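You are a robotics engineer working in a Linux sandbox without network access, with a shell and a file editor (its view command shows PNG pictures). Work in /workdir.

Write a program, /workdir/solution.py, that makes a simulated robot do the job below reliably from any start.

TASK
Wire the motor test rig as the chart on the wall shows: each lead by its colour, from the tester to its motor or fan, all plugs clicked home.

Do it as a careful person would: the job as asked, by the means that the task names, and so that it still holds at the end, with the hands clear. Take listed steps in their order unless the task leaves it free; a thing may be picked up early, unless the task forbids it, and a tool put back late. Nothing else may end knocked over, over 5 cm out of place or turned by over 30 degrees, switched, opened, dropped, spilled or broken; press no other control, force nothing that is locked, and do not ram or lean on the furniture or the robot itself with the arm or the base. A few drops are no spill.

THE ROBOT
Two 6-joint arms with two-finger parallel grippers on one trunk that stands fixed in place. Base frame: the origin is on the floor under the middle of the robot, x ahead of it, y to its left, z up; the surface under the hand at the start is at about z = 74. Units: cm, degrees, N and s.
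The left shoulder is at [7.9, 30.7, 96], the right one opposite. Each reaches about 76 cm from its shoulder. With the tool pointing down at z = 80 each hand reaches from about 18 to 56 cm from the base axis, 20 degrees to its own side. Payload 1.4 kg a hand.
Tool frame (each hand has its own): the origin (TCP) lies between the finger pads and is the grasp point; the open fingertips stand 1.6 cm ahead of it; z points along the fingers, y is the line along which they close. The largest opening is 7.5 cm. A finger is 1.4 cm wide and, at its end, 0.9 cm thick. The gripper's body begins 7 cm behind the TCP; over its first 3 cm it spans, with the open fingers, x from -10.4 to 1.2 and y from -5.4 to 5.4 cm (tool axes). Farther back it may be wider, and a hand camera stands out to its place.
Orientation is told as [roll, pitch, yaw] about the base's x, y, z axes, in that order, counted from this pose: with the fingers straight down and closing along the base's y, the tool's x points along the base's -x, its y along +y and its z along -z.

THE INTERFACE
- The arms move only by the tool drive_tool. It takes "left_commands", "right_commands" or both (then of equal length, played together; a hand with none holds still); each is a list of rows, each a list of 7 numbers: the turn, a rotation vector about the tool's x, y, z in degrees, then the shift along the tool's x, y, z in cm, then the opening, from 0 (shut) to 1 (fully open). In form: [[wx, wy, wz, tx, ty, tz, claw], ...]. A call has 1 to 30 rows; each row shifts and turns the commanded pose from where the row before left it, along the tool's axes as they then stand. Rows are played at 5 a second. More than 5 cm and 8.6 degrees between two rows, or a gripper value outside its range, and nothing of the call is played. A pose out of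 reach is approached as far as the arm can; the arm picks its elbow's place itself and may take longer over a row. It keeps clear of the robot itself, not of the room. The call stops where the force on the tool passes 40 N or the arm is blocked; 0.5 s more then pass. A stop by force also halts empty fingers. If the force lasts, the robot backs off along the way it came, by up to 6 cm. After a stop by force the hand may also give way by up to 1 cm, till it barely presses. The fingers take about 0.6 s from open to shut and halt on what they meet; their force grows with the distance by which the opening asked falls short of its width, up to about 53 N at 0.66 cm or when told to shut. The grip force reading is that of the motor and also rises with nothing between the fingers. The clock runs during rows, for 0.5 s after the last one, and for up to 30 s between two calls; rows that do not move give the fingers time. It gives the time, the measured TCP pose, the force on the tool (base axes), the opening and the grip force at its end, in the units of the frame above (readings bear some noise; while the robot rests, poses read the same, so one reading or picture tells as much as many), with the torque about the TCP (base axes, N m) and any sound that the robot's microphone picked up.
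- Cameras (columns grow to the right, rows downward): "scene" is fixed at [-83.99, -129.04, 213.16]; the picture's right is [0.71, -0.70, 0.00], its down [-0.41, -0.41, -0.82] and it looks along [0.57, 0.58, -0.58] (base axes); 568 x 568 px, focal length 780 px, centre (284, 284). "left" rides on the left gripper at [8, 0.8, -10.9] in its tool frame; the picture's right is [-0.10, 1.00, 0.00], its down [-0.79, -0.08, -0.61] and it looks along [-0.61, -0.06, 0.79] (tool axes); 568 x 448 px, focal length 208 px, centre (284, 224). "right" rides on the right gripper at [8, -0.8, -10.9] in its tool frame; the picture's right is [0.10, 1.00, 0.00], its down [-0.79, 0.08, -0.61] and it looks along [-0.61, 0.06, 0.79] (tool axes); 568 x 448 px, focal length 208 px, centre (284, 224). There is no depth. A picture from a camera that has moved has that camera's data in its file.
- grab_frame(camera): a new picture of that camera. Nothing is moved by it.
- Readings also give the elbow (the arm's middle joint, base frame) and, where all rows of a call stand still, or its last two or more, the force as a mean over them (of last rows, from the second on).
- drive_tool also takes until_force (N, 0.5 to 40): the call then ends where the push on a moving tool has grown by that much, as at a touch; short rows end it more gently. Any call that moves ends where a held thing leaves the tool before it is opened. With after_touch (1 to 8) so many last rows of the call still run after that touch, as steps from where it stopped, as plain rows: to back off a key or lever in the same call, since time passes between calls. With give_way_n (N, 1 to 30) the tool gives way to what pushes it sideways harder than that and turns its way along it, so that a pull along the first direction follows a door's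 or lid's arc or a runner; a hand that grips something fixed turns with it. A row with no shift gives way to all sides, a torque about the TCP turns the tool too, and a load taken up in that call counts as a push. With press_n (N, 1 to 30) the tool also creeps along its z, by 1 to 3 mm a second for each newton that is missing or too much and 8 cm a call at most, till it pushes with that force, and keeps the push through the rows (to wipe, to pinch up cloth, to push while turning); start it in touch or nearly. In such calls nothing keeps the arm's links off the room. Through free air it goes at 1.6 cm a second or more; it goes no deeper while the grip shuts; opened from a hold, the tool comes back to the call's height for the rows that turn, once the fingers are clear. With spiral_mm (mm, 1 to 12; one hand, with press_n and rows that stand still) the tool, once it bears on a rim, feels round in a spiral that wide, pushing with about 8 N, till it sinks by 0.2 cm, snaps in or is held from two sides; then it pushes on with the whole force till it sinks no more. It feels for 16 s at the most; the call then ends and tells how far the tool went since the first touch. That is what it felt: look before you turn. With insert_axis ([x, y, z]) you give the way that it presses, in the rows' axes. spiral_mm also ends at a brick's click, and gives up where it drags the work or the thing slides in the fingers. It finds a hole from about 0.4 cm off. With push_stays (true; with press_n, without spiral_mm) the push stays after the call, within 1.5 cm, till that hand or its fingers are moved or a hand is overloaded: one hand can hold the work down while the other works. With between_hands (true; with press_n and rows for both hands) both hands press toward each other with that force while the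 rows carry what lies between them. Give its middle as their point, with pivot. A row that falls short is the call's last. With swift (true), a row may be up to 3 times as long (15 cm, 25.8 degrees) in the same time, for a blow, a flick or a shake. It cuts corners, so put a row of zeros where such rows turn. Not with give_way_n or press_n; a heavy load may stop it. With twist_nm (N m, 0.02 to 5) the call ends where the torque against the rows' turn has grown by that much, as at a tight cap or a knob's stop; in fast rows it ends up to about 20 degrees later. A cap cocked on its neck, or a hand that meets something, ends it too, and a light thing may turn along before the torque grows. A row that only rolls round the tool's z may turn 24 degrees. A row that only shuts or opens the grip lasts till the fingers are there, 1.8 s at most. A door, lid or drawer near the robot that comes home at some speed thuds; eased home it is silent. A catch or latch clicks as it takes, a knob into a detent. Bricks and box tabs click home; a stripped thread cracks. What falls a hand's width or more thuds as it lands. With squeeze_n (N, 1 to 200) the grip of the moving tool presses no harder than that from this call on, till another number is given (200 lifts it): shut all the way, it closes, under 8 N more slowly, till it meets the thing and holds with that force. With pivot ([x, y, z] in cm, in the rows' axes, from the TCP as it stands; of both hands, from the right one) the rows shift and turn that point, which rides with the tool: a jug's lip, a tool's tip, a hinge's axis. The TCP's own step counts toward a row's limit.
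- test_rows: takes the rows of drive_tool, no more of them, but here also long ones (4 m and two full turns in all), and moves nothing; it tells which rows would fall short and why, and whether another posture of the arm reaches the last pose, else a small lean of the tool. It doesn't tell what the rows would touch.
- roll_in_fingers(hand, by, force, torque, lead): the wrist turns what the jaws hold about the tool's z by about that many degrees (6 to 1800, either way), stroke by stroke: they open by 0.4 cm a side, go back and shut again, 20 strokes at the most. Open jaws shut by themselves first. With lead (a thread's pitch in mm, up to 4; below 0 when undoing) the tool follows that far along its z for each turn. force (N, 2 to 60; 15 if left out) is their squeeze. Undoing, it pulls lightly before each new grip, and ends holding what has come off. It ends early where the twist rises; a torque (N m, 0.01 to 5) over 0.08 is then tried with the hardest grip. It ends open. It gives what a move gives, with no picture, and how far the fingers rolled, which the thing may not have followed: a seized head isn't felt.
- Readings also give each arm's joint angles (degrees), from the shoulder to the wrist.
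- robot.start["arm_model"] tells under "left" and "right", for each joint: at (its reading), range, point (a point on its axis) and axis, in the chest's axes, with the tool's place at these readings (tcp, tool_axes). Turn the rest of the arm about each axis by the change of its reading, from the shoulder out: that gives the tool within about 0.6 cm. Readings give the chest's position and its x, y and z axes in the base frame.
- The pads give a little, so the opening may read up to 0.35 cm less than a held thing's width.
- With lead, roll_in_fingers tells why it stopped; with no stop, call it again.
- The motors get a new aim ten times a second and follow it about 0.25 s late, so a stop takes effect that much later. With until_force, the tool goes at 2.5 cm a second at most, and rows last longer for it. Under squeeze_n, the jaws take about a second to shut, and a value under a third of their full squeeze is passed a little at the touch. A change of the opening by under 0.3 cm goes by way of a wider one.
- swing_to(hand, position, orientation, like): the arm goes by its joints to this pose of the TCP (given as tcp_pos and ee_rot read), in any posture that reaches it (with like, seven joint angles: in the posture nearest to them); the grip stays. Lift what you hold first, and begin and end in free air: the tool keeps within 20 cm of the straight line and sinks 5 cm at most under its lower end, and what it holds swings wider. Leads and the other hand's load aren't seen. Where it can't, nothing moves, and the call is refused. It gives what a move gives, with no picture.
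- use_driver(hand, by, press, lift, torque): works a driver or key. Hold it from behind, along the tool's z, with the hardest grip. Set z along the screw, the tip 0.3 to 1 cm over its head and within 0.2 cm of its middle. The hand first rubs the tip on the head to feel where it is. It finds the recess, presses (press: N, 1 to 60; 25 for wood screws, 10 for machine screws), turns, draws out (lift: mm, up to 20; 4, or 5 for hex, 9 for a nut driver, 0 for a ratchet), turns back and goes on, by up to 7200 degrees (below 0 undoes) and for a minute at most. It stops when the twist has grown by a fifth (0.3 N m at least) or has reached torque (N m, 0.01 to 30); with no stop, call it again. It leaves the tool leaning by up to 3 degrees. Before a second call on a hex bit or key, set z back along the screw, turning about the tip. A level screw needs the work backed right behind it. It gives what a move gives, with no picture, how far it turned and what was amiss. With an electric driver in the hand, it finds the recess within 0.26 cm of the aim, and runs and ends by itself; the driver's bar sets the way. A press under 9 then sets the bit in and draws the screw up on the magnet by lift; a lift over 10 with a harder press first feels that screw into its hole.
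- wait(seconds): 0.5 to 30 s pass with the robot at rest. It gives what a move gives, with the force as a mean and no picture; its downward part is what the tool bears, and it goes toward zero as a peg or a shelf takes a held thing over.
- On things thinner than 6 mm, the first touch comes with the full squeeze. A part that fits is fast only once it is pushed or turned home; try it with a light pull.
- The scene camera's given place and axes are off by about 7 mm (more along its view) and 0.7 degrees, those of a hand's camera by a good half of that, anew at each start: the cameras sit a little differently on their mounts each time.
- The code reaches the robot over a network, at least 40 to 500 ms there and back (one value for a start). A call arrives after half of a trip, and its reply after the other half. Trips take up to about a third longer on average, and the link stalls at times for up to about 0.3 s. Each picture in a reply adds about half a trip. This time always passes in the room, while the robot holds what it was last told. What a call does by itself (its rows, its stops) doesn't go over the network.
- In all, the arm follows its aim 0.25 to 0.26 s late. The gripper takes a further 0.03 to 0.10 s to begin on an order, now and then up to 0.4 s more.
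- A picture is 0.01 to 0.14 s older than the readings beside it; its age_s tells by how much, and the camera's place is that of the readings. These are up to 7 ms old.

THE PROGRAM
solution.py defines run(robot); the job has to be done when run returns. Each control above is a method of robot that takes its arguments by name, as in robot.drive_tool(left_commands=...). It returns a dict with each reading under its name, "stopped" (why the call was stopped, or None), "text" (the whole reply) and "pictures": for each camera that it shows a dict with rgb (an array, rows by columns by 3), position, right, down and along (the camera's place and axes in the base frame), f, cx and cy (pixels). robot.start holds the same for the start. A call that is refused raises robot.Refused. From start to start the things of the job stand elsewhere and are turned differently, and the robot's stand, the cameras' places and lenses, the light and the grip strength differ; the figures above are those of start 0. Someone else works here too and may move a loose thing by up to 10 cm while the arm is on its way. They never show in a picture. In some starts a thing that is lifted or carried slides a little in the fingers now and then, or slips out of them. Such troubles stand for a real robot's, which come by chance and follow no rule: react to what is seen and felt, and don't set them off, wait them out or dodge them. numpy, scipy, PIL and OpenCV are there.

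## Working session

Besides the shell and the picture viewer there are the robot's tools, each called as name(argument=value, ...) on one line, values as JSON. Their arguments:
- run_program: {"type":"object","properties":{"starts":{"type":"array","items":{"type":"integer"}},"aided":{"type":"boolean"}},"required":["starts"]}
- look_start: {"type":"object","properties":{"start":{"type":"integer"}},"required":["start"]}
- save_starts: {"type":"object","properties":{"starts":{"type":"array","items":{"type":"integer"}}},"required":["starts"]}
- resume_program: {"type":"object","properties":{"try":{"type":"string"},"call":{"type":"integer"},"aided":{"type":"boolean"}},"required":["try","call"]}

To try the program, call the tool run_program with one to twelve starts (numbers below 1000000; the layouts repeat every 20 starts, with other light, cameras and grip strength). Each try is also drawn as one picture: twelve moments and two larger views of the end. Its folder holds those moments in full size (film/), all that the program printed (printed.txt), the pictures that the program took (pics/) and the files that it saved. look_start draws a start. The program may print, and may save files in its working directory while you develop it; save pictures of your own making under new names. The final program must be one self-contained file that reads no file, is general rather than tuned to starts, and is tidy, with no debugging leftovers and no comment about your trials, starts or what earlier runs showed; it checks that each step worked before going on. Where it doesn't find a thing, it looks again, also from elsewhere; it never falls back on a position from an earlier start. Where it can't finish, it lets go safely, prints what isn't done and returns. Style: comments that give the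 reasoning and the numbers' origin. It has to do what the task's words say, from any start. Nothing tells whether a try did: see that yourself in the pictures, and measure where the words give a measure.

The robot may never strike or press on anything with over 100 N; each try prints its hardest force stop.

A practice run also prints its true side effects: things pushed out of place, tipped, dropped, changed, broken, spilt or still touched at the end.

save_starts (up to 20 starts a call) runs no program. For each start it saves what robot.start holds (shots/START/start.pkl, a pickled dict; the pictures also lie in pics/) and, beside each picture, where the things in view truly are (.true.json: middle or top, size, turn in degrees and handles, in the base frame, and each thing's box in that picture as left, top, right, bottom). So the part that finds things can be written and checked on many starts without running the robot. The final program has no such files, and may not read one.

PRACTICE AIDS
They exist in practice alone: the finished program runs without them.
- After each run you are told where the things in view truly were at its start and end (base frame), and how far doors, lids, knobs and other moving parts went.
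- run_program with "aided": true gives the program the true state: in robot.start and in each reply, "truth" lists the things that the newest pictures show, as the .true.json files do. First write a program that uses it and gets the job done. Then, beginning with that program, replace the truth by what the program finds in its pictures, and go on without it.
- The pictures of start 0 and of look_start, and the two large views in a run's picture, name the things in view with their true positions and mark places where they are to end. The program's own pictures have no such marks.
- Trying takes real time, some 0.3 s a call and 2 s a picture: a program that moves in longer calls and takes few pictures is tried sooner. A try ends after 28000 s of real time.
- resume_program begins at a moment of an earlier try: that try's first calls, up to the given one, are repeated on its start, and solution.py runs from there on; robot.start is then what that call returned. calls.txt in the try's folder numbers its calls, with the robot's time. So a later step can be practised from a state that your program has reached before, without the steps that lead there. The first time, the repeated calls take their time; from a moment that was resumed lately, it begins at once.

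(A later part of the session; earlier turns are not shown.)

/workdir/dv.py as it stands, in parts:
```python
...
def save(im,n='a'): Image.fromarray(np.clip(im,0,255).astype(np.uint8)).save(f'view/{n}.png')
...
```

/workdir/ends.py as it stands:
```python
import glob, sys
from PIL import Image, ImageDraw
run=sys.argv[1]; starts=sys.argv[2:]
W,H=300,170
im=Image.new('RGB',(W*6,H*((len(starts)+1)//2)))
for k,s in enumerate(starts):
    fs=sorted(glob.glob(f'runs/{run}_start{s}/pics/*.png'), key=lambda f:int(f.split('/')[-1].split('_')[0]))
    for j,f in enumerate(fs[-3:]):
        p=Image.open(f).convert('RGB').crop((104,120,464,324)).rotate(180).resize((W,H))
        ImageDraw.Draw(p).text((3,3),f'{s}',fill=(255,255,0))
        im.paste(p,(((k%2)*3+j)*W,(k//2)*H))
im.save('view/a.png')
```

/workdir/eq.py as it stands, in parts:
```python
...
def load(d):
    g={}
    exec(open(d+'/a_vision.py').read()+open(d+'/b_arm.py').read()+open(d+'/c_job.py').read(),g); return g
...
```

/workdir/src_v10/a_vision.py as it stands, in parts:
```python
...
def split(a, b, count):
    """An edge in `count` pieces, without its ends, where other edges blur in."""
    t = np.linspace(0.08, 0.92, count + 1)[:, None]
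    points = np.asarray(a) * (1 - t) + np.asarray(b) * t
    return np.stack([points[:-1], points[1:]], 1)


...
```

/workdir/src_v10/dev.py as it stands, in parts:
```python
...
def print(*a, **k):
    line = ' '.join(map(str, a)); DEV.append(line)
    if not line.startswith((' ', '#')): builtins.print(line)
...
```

View /workdir/view/a.png

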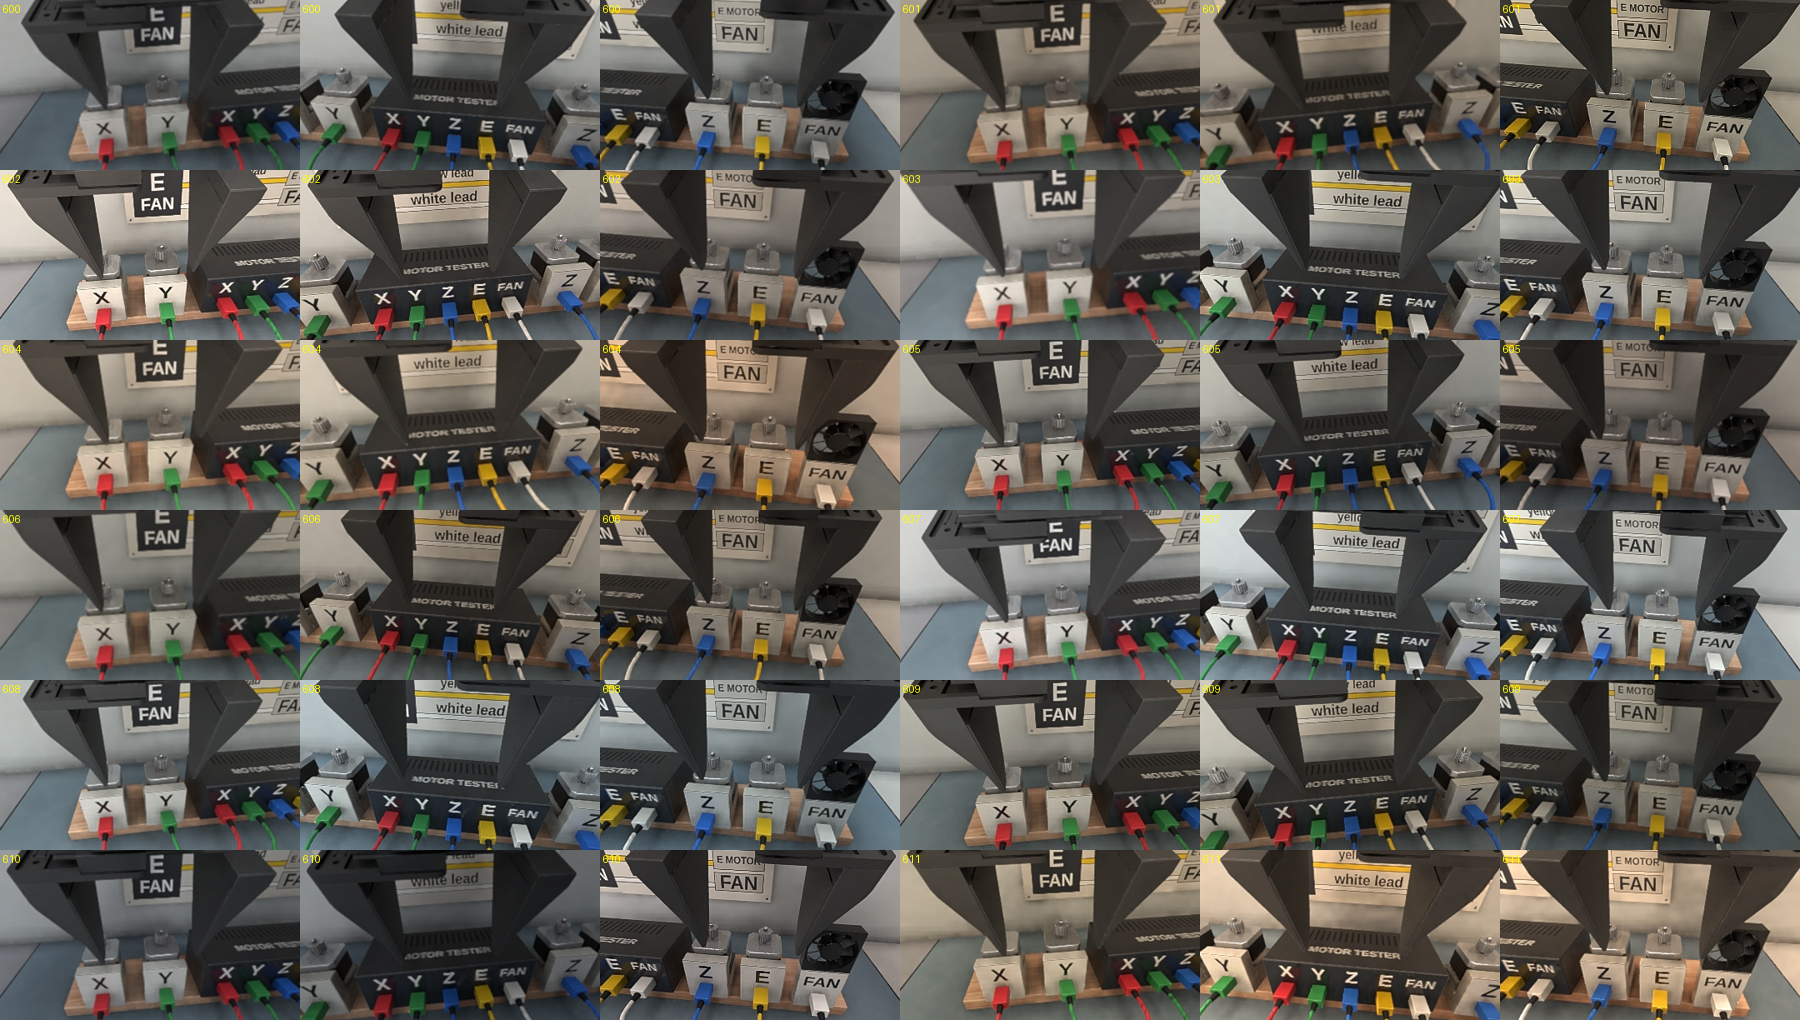

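run_program(starts=[612,613,614,615,616,617,618,619,632,633,637,639])

```text
start 612: the program ran to its end; ended at 667 s after 444 calls; force stops 0; side effects: none; picture: runs/036_start612/film.png
truly, at the start (base frame, cm): red lead middle [29.4, -11.4, 74.3]; red plug middle [40.2, -13.0, 74.6], turned -112.0 degrees; red plug middle [38.3, -17.9, 74.6], turned -112.0 degrees; green lead middle [27.6, 23.7, 74.3]; green plug middle [38.5, 23.3, 74.6], turned -106.0 degrees; green plug middle [37.1, 18.3, 74.6], turned -106.0 degrees; blue lead middle [25.2, -21.8, 74.3]; blue plug middle [35.2, -26.3, 74.6], turned -128.0 degrees; blue plug middle [32.0, -30.4, 74.6], turned -128.0 degrees; yellow lead middle [31.0, 3.8, 74.3]; yellow plug middle [41.3, 7.4, 74.6], turned -82.0 degrees; yellow plug middle [41.9, 2.3, 74.6], turned -83.0 degrees; white lead middle [31.6, -3.5, 74.3]; white plug middle [42.5, -1.4, 74.6], turned -94.0 degrees; white plug middle [42.0, -6.6, 74.6], turned -94.0 degrees
truly, at the end (base frame, cm): red lead middle [36.1, 11.0, 76.6]; red plug middle [44.8, 3.6, 78.1], turned -91.0 degrees; red plug middle [44.7, 18.4, 78.2], turned -88.0 degrees; green lead middle [34.6, 5.3, 76.1]; green plug middle [44.7, 11.0, 78.1], turned -89.0 degrees; green plug middle [44.8, -0.1, 78.0], turned -90.0 degrees; blue lead middle [36.3, -11.0, 76.3]; blue plug middle [44.8, -18.4, 78.1], turned -93.0 degrees; blue plug middle [44.8, -3.8, 78.0], turned -89.0 degrees; yellow lead middle [36.5, -16.1, 76.6]; yellow plug middle [44.9, -25.0, 78.0], turned -90.0 degrees; yellow plug middle [44.8, -7.5, 78.0], turned -90.0 degrees; white lead middle [36.8, -21.4, 76.9]; white plug middle [44.8, -11.2, 78.0], turned -89.0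 degrees; folded orange t-shirt middle [14.0, -61.6, 77.1], turned -89.0 degrees; folded orange t-shirt middle [14.3, -61.2, 75.0], turned -91.0 degrees
All ten plugs are clicked home.

start 613: the program ran to its end; ended at 1097 s after 744 calls; force stops 0; side effects: none; picture: runs/036_start613/film.png
truly, at the start (base frame, cm): red lead middle [24.0, -22.9, 74.3]; red plug middle [33.1, -16.8, 74.6], turned -70.0 degrees; red plug middle [34.9, -21.7, 74.6], turned -70.0 degrees; green lead middle [18.7, 17.8, 74.3]; green plug middle [29.5, 16.3, 74.6], turned -112.0 degrees; green plug middle [27.6, 11.5, 74.6], turned -112.0 degrees; blue lead middle [15.7, -25.4, 74.4]; blue plug middle [26.0, -29.0, 74.6], turned -123.0 degrees; blue plug middle [23.1, -33.4, 74.6], turned -123.0 degrees; yellow lead middle [25.9, 6.8, 74.3]; yellow plug middle [36.0, 11.8, 74.6], turned -86.0 degrees; yellow plug middle [36.4, 6.6, 74.6], turned -86.0 degrees; white lead middle [25.1, -6.8, 74.3]; white plug middle [35.1, -2.2, 74.6], turned -79.0 degrees; white plug middle [36.1, -7.3, 74.6], turned -79.0 degrees
truly, at the end (base frame, cm): red lead middle [29.9, 6.0, 76.1]; red plug middle [39.8, 13.5, 78.0], turned -90.0 degrees; red plug middle [39.8, -1.4, 78.0], turned -90.0 degrees; green lead middle [30.6, 0.3, 76.4]; green plug middle [39.8, -5.1, 78.1], turned -90.0 degrees; green plug middle [39.8, 5.9, 78.0], turned -86.0 degrees; blue lead middle [29.9, -16.1, 76.1]; blue plug middle [39.8, -8.8, 78.0], turned -90.0 degrees; blue plug middle [39.8, -23.5, 78.1], turned -90.0 degrees; yellow lead middle [31.3, -21.4, 77.7]; yellow plug middle [39.8, -30.0, 78.0], turned -91.0 degrees; yellow plug middle [39.8, -12.6, 78.0], turned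 -87.0 degrees; white lead middle [31.7, -26.3, 76.8]; white plug middle [39.8, -36.3, 78.1], turned -96.0 degrees; white plug middle [39.8, -16.3, 78.0], turned -86.0 degrees; folded orange t-shirt middle [9.0, -66.6, 77.1], turned -89.0 degrees
All ten plugs are clicked home.

start 614: the program ran to its end; ended at 696 s after 399 calls; force stops 0; side effects: none; picture: runs/036_start614/film.png
truly, at the start (base frame, cm): red lead middle [35.9, -11.3, 74.3]; red plug middle [46.8, -10.4, 74.6], turned -99.0 degrees; red plug middle [46.0, -15.5, 74.6], turned -99.0 degrees; green lead middle [33.2, 25.7, 74.3]; green plug middle [43.3, 30.0, 74.6], turned -81.0 degrees; green plug middle [44.1, 24.9, 74.6], turned -81.0 degrees; blue lead middle [31.3, -25.3, 74.3]; blue plug middle [42.2, -24.0, 74.6], turned -97.0 degrees; blue plug middle [41.6, -29.1, 74.6], turned -97.0 degrees; yellow lead middle [30.4, 7.5, 74.3]; yellow plug middle [40.5, 11.8, 74.6], turned -81.0 degrees; yellow plug middle [41.4, 6.6, 74.6], turned -81.0 degrees; white lead middle [33.5, -0.3, 74.3]; white plug middle [44.2, 1.8, 74.6], turned -93.0 degrees; white plug middle [43.9, -3.4, 74.6], turned -93.0 degrees; folded orange t-shirt middle [19.0, -56.6, 77.1], turned -89.0 degrees
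truly, at the end (base frame, cm): red lead middle [41.0, 16.2, 76.7]; red plug middle [49.7, 8.7, 78.1], turned -93.0 degrees; red plug middle [49.8, 23.5, 78.1], turned -89.0 degrees; green lead middle [39.6, 10.5, 76.3]; green plug middle [49.7, 16.0, 78.2], turned -90.0 degrees; green plug middle [49.8, 4.9, 78.0], turned -90.0 degrees; blue lead middle [41.3, -6.1, 76.4]; blue plug middle [49.8, -13.5, 78.0], turned -91.0 degrees; blue plug middle [49.8, 1.2, 78.1], turned -89.0 degrees; yellow lead middle [41.5, -11.2, 76.6]; yellow plug middle [49.8, -20.0, 78.0], turned -90.0 degrees; yellow plug middle [49.8, -2.5, 78.0], turned -89.0 degrees; white lead middle [41.9, -16.3, 76.9]; white plug middle [49.8, -26.5, 78.1], turned -91.0 degrees; white plug middle [49.8, -6.2, 78.0], turned -88.0 degrees; folded orange t-shirt middle [19.0, -56.6, 77.1], turned -89.0 degrees
All ten plugs are clicked home.

start 615: the program ran to its end; ended at 838 s after 533 calls; force stops 0; side effects: none; picture: runs/036_start615/film.png
truly, at the start (base frame, cm): red lead middle [31.2, -10.0, 74.3]; red plug middle [41.3, -14.1, 74.6], turned -126.0 degrees; red plug middle [38.3, -18.3, 74.6], turned -126.0 degrees; green lead middle [28.2, 20.5, 74.3]; green plug middle [38.5, 24.1, 74.6], turned -85.0 degrees; green plug middle [39.0, 18.9, 74.6], turned -85.0 degrees; blue lead middle [22.6, -23.7, 74.3]; blue plug middle [33.5, -25.2, 74.6], turned -111.0 degrees; blue plug middle [31.5, -30.0, 74.6], turned -111.0 degrees; yellow lead middle [22.1, 4.3, 74.4]; yellow plug middle [33.0, 8.1, 74.6], turned -79.0 degrees; yellow plug middle [32.4, 2.5, 74.8], turned -83.0 degrees; white lead middle [27.8, 0.2, 74.3]; white plug middle [38.5,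 -1.2, 74.6], turned -112.0 degrees; white plug middle [36.9, -6.2, 74.6], turned -111.0 degrees
truly, at the end (base frame, cm): red lead middle [36.2, 11.1, 76.5]; red plug middle [44.8, 3.6, 78.0], turned -91.0 degrees; red plug middle [44.8, 18.4, 78.1], turned -86.0 degrees; green lead middle [34.5, 5.3, 76.1]; green plug middle [44.7, 11.0, 78.0], turned -89.0 degrees; green plug middle [44.8, -0.1, 78.0], turned -91.0 degrees; blue lead middle [34.8, -11.1, 75.9]; blue plug middle [44.8, -3.8, 78.1], turned -89.0 degrees; blue plug middle [44.7, -18.5, 77.9], turned -90.0 degrees; yellow lead middle [35.0, -16.2, 76.1]; yellow plug middle [44.8, -7.5, 78.0], turned -89.0 degrees; yellow plug middle [44.7, -25.0, 78.0], turned -90.0 degrees; white lead middle [35.4, -21.3, 76.3]; white plug middle [44.8, -11.2, 78.1], turned -88.0 degrees; white plug middle [44.7, -31.5, 78.0], turned -90.0 degrees; folded orange t-shirt middle [14.0, -61.6, 77.1], turned -89.0 degrees
All ten plugs are clicked home.

start 616: the program ran to its end; ended at 794 s after 434 calls; force stops 0; side effects: none; picture: runs/036_start616/film.png
truly, at the start (base frame, cm): red lead middle [33.6, -9.1, 74.3]; red plug middle [44.7, -7.5, 74.6], turned -91.0 degrees; red plug middle [43.6, -12.1, 74.6], turned -94.0 degrees; green lead middle [29.3, 25.9, 74.3]; green plug middle [40.0, 23.9, 74.6], turned -114.0 degrees; green plug middle [37.9, 19.1, 74.6], turned -114.0 degrees; blue lead middle [28.3, -15.8, 74.3]; blue plug middle [39.4, -16.2, 74.6], turned -104.0 degrees; blue plug middle [37.7, -21.1, 74.6], turned -108.0 degrees; yellow lead middle [28.7, 14.2, 74.3]; yellow plug middle [39.7, 15.0, 74.6], turned -100.0 degrees; yellow plug middle [38.8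, 9.9, 74.6], turned -100.0 degrees; white lead middle [33.7, -1.3, 74.3]; white plug middle [44.6, 2.7, 74.6], turned -77.0 degrees; white plug middle [43.7, -2.8, 74.6], turned -77.0 degrees
truly, at the end (base frame, cm): red lead middle [41.2, 16.1, 76.6]; red plug middle [49.8, 8.6, 78.0], turned -90.0 degrees; red plug middle [49.8, 23.5, 78.1], turned -90.0 degrees; green lead middle [39.6, 10.3, 76.2]; green plug middle [49.8, 16.0, 78.1], turned -89.0 degrees; green plug middle [49.8, 4.9, 78.1], turned -90.0 degrees; blue lead middle [39.9, -6.1, 76.0]; blue plug middle [49.8, 1.1, 78.1], turned -89.0 degrees; blue plug middle [49.8, -13.5, 78.0], turned -90.0 degrees; yellow lead middle [41.5, -11.1, 76.8]; yellow plug middle [49.8, -19.9, 78.1], turned -92.0 degrees; yellow plug middle [49.8, -2.5, 78.1], turned -89.0 degrees; white lead middle [41.5, -16.2, 76.9]; white plug middle [49.7, -26.4, 78.0], turned -93.0 degrees; white plug middle [49.8, -6.2, 78.0], turned -89.0 degrees; folded orange t-shirt middle [19.0, -56.6, 77.1], turned -89.0 degrees
All ten plugs are clicked home.

start 617: the program ran to its end; ended at 624 s after 479 calls; force stops 0; side effects: none; picture: runs/036_start617/film.png
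truly, at the start (base frame, cm): red lead middle [26.1, -14.7, 74.3]; red plug middle [35.4, -8.9, 74.6], turned -72.0 degrees; red plug middle [37.0, -13.8, 74.6], turned -72.0 degrees; green lead middle [16.1, 21.1, 74.3]; green plug middle [26.9, 22.8, 74.6], turned -95.0 degrees; green plug middle [26.4, 17.6, 74.6], turned -95.0 degrees; blue lead middle [26.2, -29.6, 74.3]; blue plug middle [35.7, -24.1, 74.6], turned -74.0 degrees; blue plug middle [37.1, -29.1, 74.6], turned -74.0 degrees; yellow lead middle [24.5, 10.0, 74.3]; yellow plug middle [33.8, 15.9, 74.6], turned -72.0 degrees; yellow plug middle [35.4, 10.9, 74.6], turned -72.0 degrees; white lead middle [25.1, 0.2, 74.3]; white plug middle [35.3, 4.1, 74.6], turned -83.0 degrees; white plug middle [36.0, -1.0, 74.6], turned -83.0 degrees
truly, at the end (base frame, cm): red lead middle [29.7, 16.0, 76.3]; red plug middle [39.7, 23.5, 78.0], turned -89.0 degrees; red plug middle [39.8, 8.6, 78.0], turned -90.0 degrees; green lead middle [29.5, 10.4, 76.2]; green plug middle [39.7, 16.0, 78.0], turned -90.0 degrees; green plug middle [39.7, 4.9, 78.1], turned -89.0 degrees; blue lead middle [31.3, -6.2, 76.3]; blue plug middle [39.8, -13.5, 78.1], turned -91.0 degrees; blue plug middle [39.8, 1.2, 78.0], turned -89.0 degrees; yellow lead middle [31.5, -11.1, 76.5]; yellow plug middle [39.8, -19.9, 78.0], turned -92.0 degrees; yellow plug middle [39.8, -2.5, 78.1], turned -89.0 degrees; white lead middle [32.0, -16.1, 76.8]; white plug middle [39.8, -26.4, 78.0], turned -92.0 degrees; white plug middle [39.8, -6.2, 78.0], turned -89.0 degrees; folded orange t-shirt middle [9.1, -56.6, 77.1], turned -89.0 degrees
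All ten plugs are clicked home.

start 618: the program ran to its end; ended at 627 s after 456 calls; force stops 0; side effects: none; picture: runs/036_start618/film.png
truly, at the start (base frame, cm): red lead middle [25.4, -0.7, 74.4]; red plug middle [36.3, -0.2, 74.6], turned -100.0 degrees; red plug middle [35.4, -5.2, 74.6], turned -101.0 degrees; green lead middle [28.0, 19.1, 74.3]; green plug middle [37.0, 25.2, 74.6], turned -70.0 degrees; green plug middle [38.8, 20.3, 74.6], turned -70.0 degrees; blue lead middle [28.0, -11.8, 74.3]; blue plug middle [38.9, -11.0, 74.6], turned -99.0 degrees; blue plug middle [38.1, -16.1, 74.6], turned -99.0 degrees; yellow lead middle [29.9, 7.5, 74.3]; yellow plug middle [40.0, 11.9, 74.6], turned -80.0 degrees; yellow plug middle [40.9, 6.8, 74.6], turned -80.0 degrees; white lead middle [36.4, -0.5, 74.3]; white plug middle [46.6, 3.4, 74.6], turned -83.0 degrees; white plug middle [47.3, -1.8, 74.6], turned -83.0 degrees
truly, at the end (base frame, cm): red lead middle [41.1, 16.2, 76.3]; red plug middle [49.8, 8.7, 77.8], turned -92.0 degrees; red plug middle [49.7, 23.4, 78.1], turned -88.0 degrees; green lead middle [39.6, 10.4, 76.0]; green plug middle [49.8, 16.0, 77.9], turned -90.0 degrees; green plug middle [49.8, 4.9, 78.0], turned -91.0 degrees; blue lead middle [41.4, -6.0, 76.3]; blue plug middle [49.8, -13.4, 78.0], turned -91.0 degrees; blue plug middle [49.8, 1.2, 78.1], turned -89.0 degrees; yellow lead middle [41.4, -11.1, 76.8]; yellow plug middle [49.8, -20.0, 78.0], turned -90.0 degrees; yellow plug middle [49.8, -2.5, 78.1], turned -88.0 degrees; white lead middle [40.6, -16.5, 76.0]; white plug middle [49.8, -6.2, 78.0], turned -89.0 degrees; white plug middle [49.8, -26.4, 78.0], turned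 -92.0 degrees; folded orange t-shirt middle [19.1, -56.6, 77.1], turned -89.0 degrees
All ten plugs are clicked home.

start 619: the simulator could not run this start; take another

start 632: the program ran to its end; ended at 963 s after 565 calls; force stops 0; side effects: none; picture: runs/036_start632/film.png
truly, at the start (base frame, cm): red lead middle [29.4, -11.4, 74.3]; red plug middle [40.2, -13.0, 74.6], turned -112.0 degrees; red plug middle [38.3, -17.8, 74.6], turned -112.0 degrees; green lead middle [27.6, 23.7, 74.3]; green plug middle [38.5, 23.3, 74.6], turned -106.0 degrees; green plug middle [37.1, 18.3, 74.6], turned -106.0 degrees; blue lead middle [25.2, -21.8, 74.3]; blue plug middle [35.2, -26.3, 74.6], turned -128.0 degrees; blue plug middle [32.0, -30.4, 74.6], turned -128.0 degrees; yellow lead middle [31.0, 3.8, 74.3]; yellow plug middle [41.3, 7.5, 74.6], turned -82.0 degrees; yellow plug middle [41.9, 2.3, 74.6], turned -83.0 degrees; white lead middle [31.6, -3.5, 74.3]; white plug middle [42.5, -1.4, 74.6], turned -94.0 degrees; white plug middle [42.0, -6.6, 74.6], turned -94.0 degrees
truly, at the end (base frame, cm): red lead middle [34.8, 11.4, 76.4]; red plug middle [44.8, 18.5, 78.1], turned -90.0 degrees; red plug middle [44.7, 3.7, 78.1], turned -93.0 degrees; green lead middle [34.6, 5.4, 76.2]; green plug middle [44.8, 11.0, 78.1], turned -89.0 degrees; green plug middle [44.8, -0.1, 78.0], turned -91.0 degrees; blue lead middle [36.4, -10.9, 76.1]; blue plug middle [44.8, -18.3, 78.0], turned -95.0 degrees; blue plug middle [44.8, -3.8, 78.0], turned -89.0 degrees; yellow lead middle [36.7, -16.3, 76.3]; yellow plug middle [44.9, -25.0, 78.0], turned -90.0 degrees; yellow plug middle [44.8, -7.5, 78.0], turned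 -88.0 degrees; white lead middle [35.5, -21.0, 76.2]; white plug middle [44.8, -11.2, 78.1], turned -90.0 degrees; white plug middle [44.8, -31.4, 78.0], turned -93.0 degrees; folded orange t-shirt middle [14.1, -61.6, 77.1], turned -89.0 degrees
blue lead: the plug didn't click home
All ten plugs are clicked home.

start 633: the program ran to its end; ended at 3843 s after 2117 calls; force stops 0; side effects: none; picture: runs/036_start633/film.png
truly, at the start (base frame, cm): red lead middle [24.0, -22.9, 74.3]; red plug middle [33.1, -16.8, 74.6], turned -70.0 degrees; red plug middle [34.9, -21.7, 74.6], turned -70.0 degrees; green lead middle [18.7, 17.8, 74.3]; green plug middle [29.5, 16.3, 74.6], turned -112.0 degrees; green plug middle [27.6, 11.5, 74.6], turned -112.0 degrees; blue lead middle [15.7, -25.4, 74.4]; blue plug middle [26.0, -29.0, 74.6], turned -123.0 degrees; blue plug middle [23.1, -33.4, 74.6], turned -123.0 degrees; yellow lead middle [25.9, 6.8, 74.3]; yellow plug middle [36.0, 11.8, 74.6], turned -86.0 degrees; yellow plug middle [36.4, 6.6, 74.6], turned -86.0 degrees; white lead middle [25.1, -6.8, 74.3]; white plug middle [35.1, -2.2, 74.6], turned -79.0 degrees; white plug middle [36.1, -7.3, 74.6], turned -79.0 degrees
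truly, at the end (base frame, cm): red lead middle [29.9, 6.1, 75.9]; red plug middle [39.8, 13.5, 77.9], turned -89.0 degrees; red plug middle [39.8, -1.4, 78.0], turned -91.0 degrees; green lead middle [30.6, 0.5, 76.4]; green plug middle [39.8, -5.1, 78.1], turned -90.0 degrees; green plug middle [39.8, 6.0, 78.0], turned -89.0 degrees; blue lead middle [18.7, -12.9, 74.4]; blue plug middle [32.3, -11.0, 74.8], turned -63.0 degrees; blue plug middle [19.0, -25.2, 74.6], turned -145.0 degrees; yellow lead middle [31.2, -19.1, 75.4]; yellow plug middle [39.8, -12.5, 78.0], turned -90.0 degrees; yellow plug middle [32.5, -33.2, 74.6], turned -9.0 degrees; white lead middle [31.9, -26.2, 76.1]; white plug middle [39.7, -36.4, 78.1], turned -96.0 degrees; white plug middle [39.8, -16.3, 77.9], turned -86.0 degrees; folded orange t-shirt middle [9.0, -66.6, 77.1], turned -89.0 degrees
yellow lead: the plug sits askew in the fingers
blue lead: the hand didn't get down to the plug
blue lead: the plug isn't as it was
blue lead: the plug isn't as it was
blue lead: the plug didn't click home
blue lead: the plug isn't as it was
yellow lead: the hand didn't get down to the plug
yellow lead: the hand was stopped on its way
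blue lead: the plug isn't as it was
blue lead: the plug isn't as it was
blue lead: the plug isn't as it was
blue lead: the fingers didn't close on the plug alone
blue lead: the fingers didn't close on the plug alone
yellow lead: the plug didn't click home
yellow lead: the plug didn't click home
yellow lead: the plug isn't as it was
white lead: the hand didn't get down to the plug
yellow lead: the fingers rest on something
yellow lead: the hand didn't get down to the plug
yellow lead: the hand didn't get down to the plug
yellow lead: the plug isn't as it was
yellow lead: the plug isn't as it was
Not plugged in: tester Z, load Z, load E

start 637: the program ran to its end; ended at 621 s after 451 calls; force stops 0; side effects: none; picture: runs/036_start637/film.png
truly, at the start (base frame, cm): red lead middle [26.1, -14.7, 74.3]; red plug middle [35.4, -8.9, 74.6], turned -72.0 degrees; red plug middle [37.0, -13.8, 74.6], turned -72.0 degrees; green lead middle [16.1, 21.1, 74.3]; green plug middle [26.9, 22.8, 74.6], turned -95.0 degrees; green plug middle [26.4, 17.6, 74.6], turned -95.0 degrees; blue lead middle [26.2, -29.6, 74.3]; blue plug middle [35.7, -24.1, 74.6], turned -74.0 degrees; blue plug middle [37.1, -29.1, 74.6], turned -74.0 degrees; yellow lead middle [24.5, 10.0, 74.3]; yellow plug middle [33.8, 15.9, 74.6], turned -72.0 degrees; yellow plug middle [35.4, 10.9, 74.6], turned -72.0 degrees; white lead middle [25.1, 0.2, 74.3]; white plug middle [35.3, 4.1, 74.6], turned -83.0 degrees; white plug middle [36.0, -1.0, 74.6], turned -83.0 degrees
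truly, at the end (base frame, cm): red lead middle [29.9, 16.2, 76.1]; red plug middle [39.8, 23.5, 78.0], turned -90.0 degrees; red plug middle [39.8, 8.6, 78.0], turned -90.0 degrees; green lead middle [29.6, 10.3, 76.2]; green plug middle [39.8, 16.0, 78.0], turned -89.0 degrees; green plug middle [39.8, 4.9, 78.0], turned -91.0 degrees; blue lead middle [31.3, -6.0, 76.3]; blue plug middle [39.8, -13.4, 78.0], turned -93.0 degrees; blue plug middle [39.8, 1.2, 78.0], turned -89.0 degrees; yellow lead middle [31.6, -11.2, 76.5]; yellow plug middle [39.9, -20.0, 78.0], turned -90.0 degrees; yellow plug middle [39.8, -2.5, 78.0], turned -89.0 degrees; white lead middle [32.1, -16.4, 76.7]; white plug middle [39.9, -26.5, 78.0], turned -90.0 degrees; white plug middle [39.8, -6.3, 78.0], turned -86.0 degrees; folded orange t-shirt middle [9.1, -56.6, 77.1], turned -89.0 degrees
All ten plugs are clicked home.

start 639: the program ran to its end; ended at 768 s after 464 calls; force stops 0; side effects: none; picture: runs/036_start639/film.png
truly, at the start (base frame, cm): red lead middle [26.9, -10.1, 74.4]; red plug middle [37.1, -6.3, 74.6], turned -84.0 degrees; red plug middle [37.7, -11.4, 74.6], turned -84.0 degrees; green lead middle [21.0, 23.4, 74.3]; green plug middle [31.9, 24.4, 74.6], turned -99.0 degrees; green plug middle [31.1, 19.3, 74.6], turned -99.0 degrees; blue lead middle [16.2, -12.5, 74.2]; blue plug middle [27.1, -11.8, 74.6], turned -100.0 degrees; blue plug middle [26.3, -16.9, 74.6], turned -100.0 degrees; yellow lead middle [25.4, 14.9, 74.3]; yellow plug middle [35.9, 11.7, 74.6], turned -121.0 degrees; yellow plug middle [33.2, 7.2, 74.6], turned -121.0 degrees; white lead middle [32.2, 2.9, 74.3]; white plug middle [42.1,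 8.2, 74.6], turned -85.0 degrees; white plug middle [42.6, 3.0, 74.6], turned -85.0 degrees
truly, at the end (base frame, cm): red lead middle [34.8, 16.0, 76.2]; red plug middle [44.7, 23.5, 78.1], turned -88.0 degrees; red plug middle [44.8, 8.6, 78.1], turned -89.0 degrees; green lead middle [34.6, 10.4, 76.2]; green plug middle [44.8, 16.0, 78.0], turned -90.0 degrees; green plug middle [44.7, 4.9, 78.1], turned -91.0 degrees; blue lead middle [34.9, -6.3, 76.0]; blue plug middle [44.8, 1.2, 78.0], turned -88.0 degrees; blue plug middle [44.8, -13.5, 78.0], turned -90.0 degrees; yellow lead middle [36.4, -11.1, 76.9]; yellow plug middle [44.8, -19.9, 78.0], turned -92.0 degrees; yellow plug middle [44.8, -2.5, 78.1], turned -89.0 degrees; white lead middle [35.5, -16.8, 76.2]; white plug middle [44.7, -6.2, 78.1], turned -89.0 degrees; white plug middle [44.6, -26.4, 78.1], turned -92.0 degrees; folded orange t-shirt middle [14.1, -56.6, 77.1], turned -89.0 degrees
All ten plugs are clicked home.
```

```bash
cd /workdir && python3 ends.py 036 612 613 614 615 616 617 618 632 633 637 639 && ls runs/036_start619 2>/dev/null; ls runs/036_start633/pics/*.png | wc -l
```

```text
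636
```

View /workdir/view/a.png

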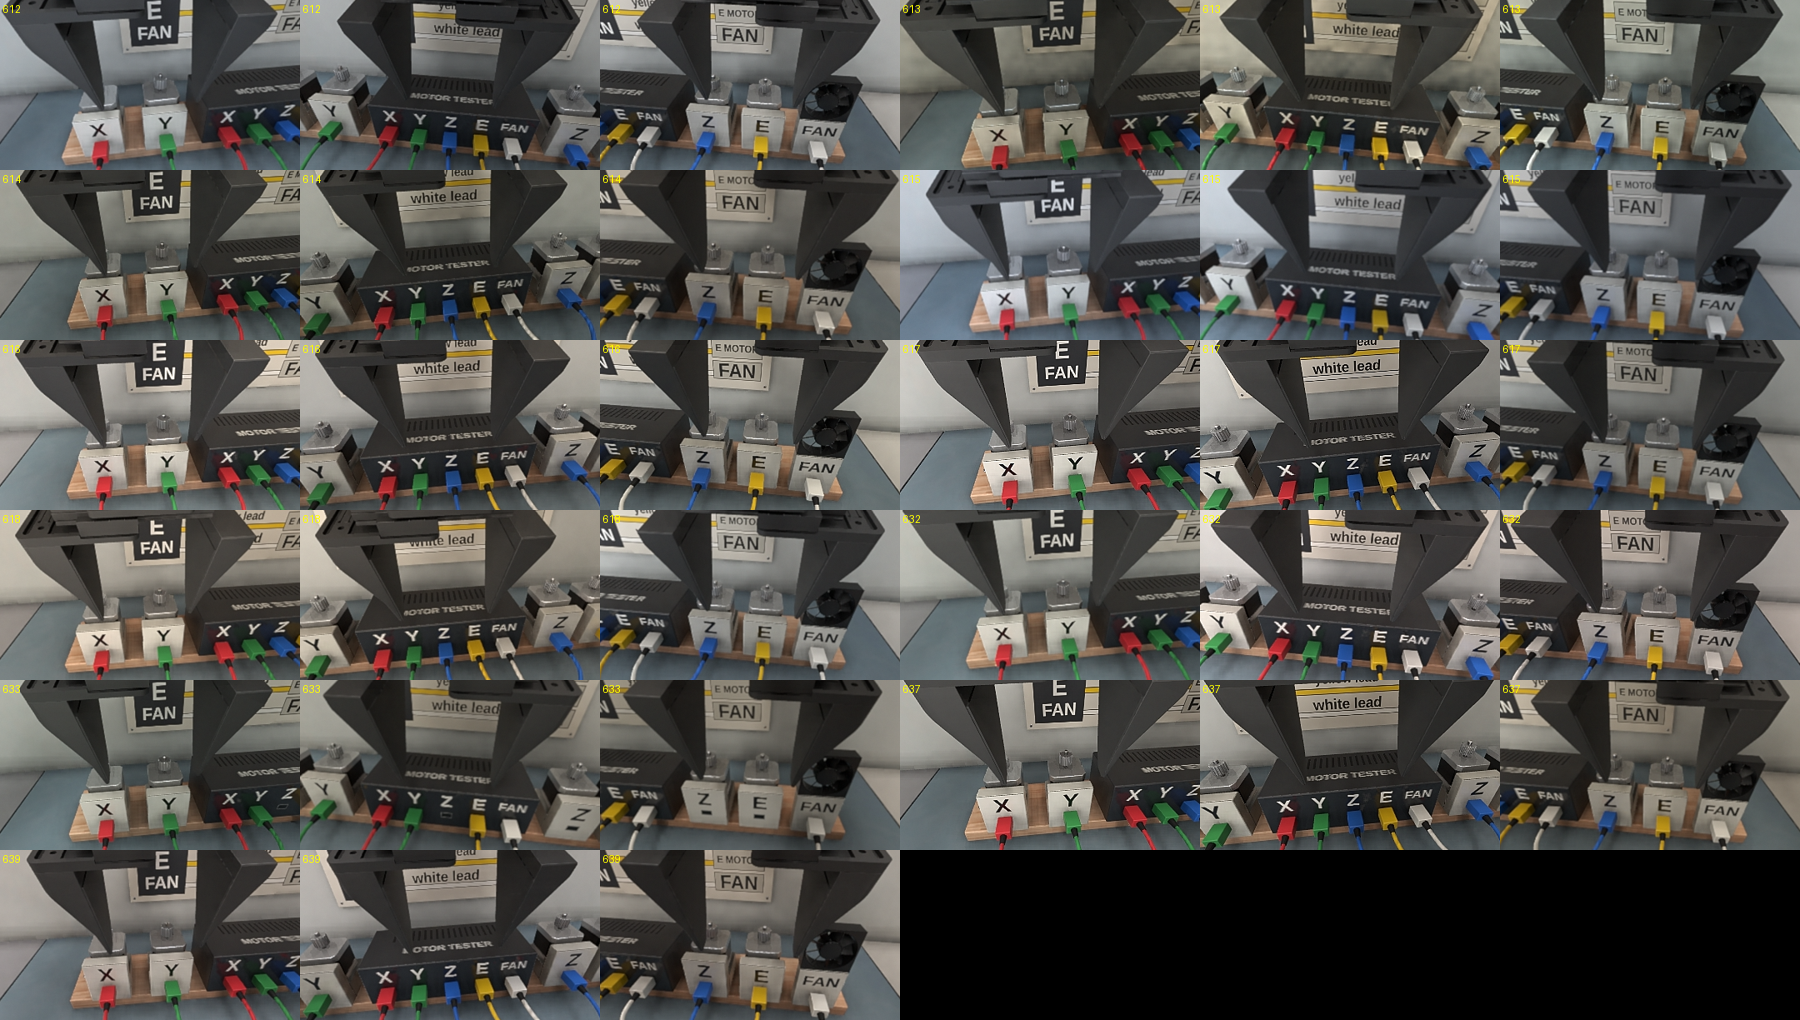

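View /workdir/runs/036_start633/film.png

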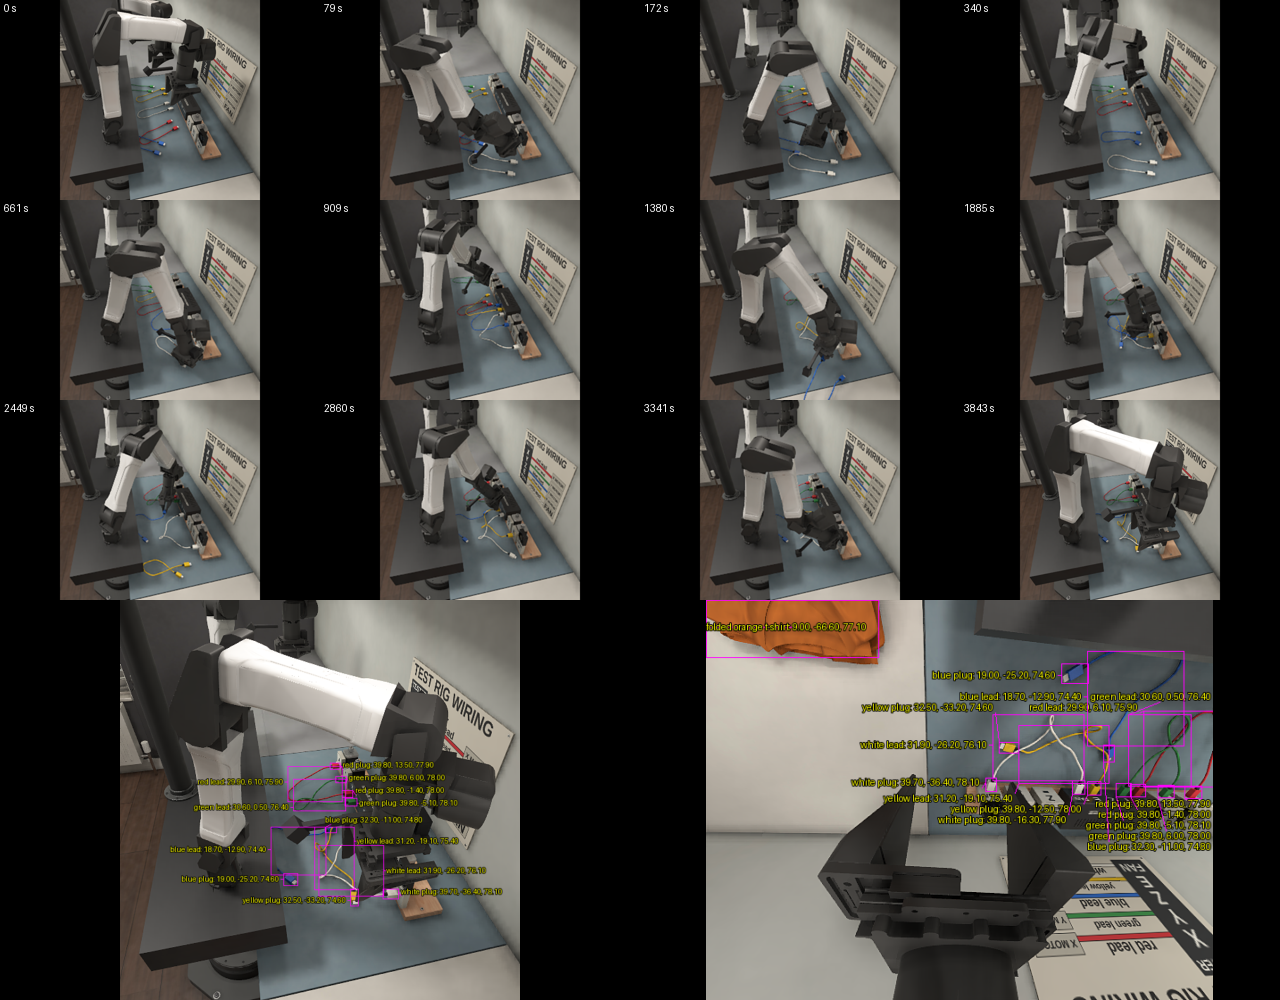

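```bash
cd /workdir && cat runs/036_start633/pics/$(ls runs/036_start633/pics | grep json | head -1); echo; cat > looks.py <<'EOF'
import glob, sys, json, numpy as np, cv2
from PIL import Image, ImageDraw
run=sys.argv[1]; lo,hi=int(sys.argv[2]),int(sys.argv[3]); most=int(sys.argv[4]) if len(sys.argv)>4 else 30
fs=sorted(glob.glob(f'runs/{run}/pics/*.png'), key=lambda f:int(f.split('/')[-1].split('_')[0]))
out=[];last=-99
for f in fs:
    n=int(f.split('/')[-1].split('_')[0])
    if not lo<=n<=hi or 'right' not in f: continue
    j=json.load(open(f[:-4]+'.json'))
    j=j.get('camera',j)
    p=np.array(j['position']);a=np.array(j['along']);r=np.array(j['right']);d=np.array(j['down'])
    if p[2]>97 and p[1]<-8 and n-last>6 and a[2]<-0.6:
        last=n
        # top-down map of the mat
        ys=np.arange(8,-48,-0.16); xs=np.arange(43,10,-0.16)
        Y,X=np.meshgrid(ys,xs); P=np.stack([X,Y,0*X+74.5],-1)-p
        z=P@a; u=(P@r)/z*j['f']+j['cx']; v=(P@d)/z*j['f']+j['cy']
        im=cv2.remap(np.array(Image.open(f).convert('RGB')),u.astype('f4'),v.astype('f4'),cv2.INTER_LINEAR)
        im=np.clip(im*1.3,0,255).astype('u1')
        im=Image.fromarray(im); ImageDraw.Draw(im).text((3,3),str(n),fill=(255,255,0)); out.append(im)
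print(len(out))
out=out[:most]
W,H=out[0].size; C=5
m=Image.new('RGB',(W*C,H*((len(out)+C-1)//C)))
for k,im in enumerate(out): m.paste(im,((k%C)*W,(k//C)*H))
m.save('view/a.png')
EOF
python3 looks.py 036_start633 0 1150 35
```

```text
{"position": [19.24, 1.29, 110.83], "right": [0.1009, 0.9949, -0.0059], "down": [0.7876, -0.0762, 0.6114], "along": [0.6079, -0.0664, -0.7913], "f": 207.9, "cx": 284.0, "cy": 224.0, "age_s": 0.05}
34
```

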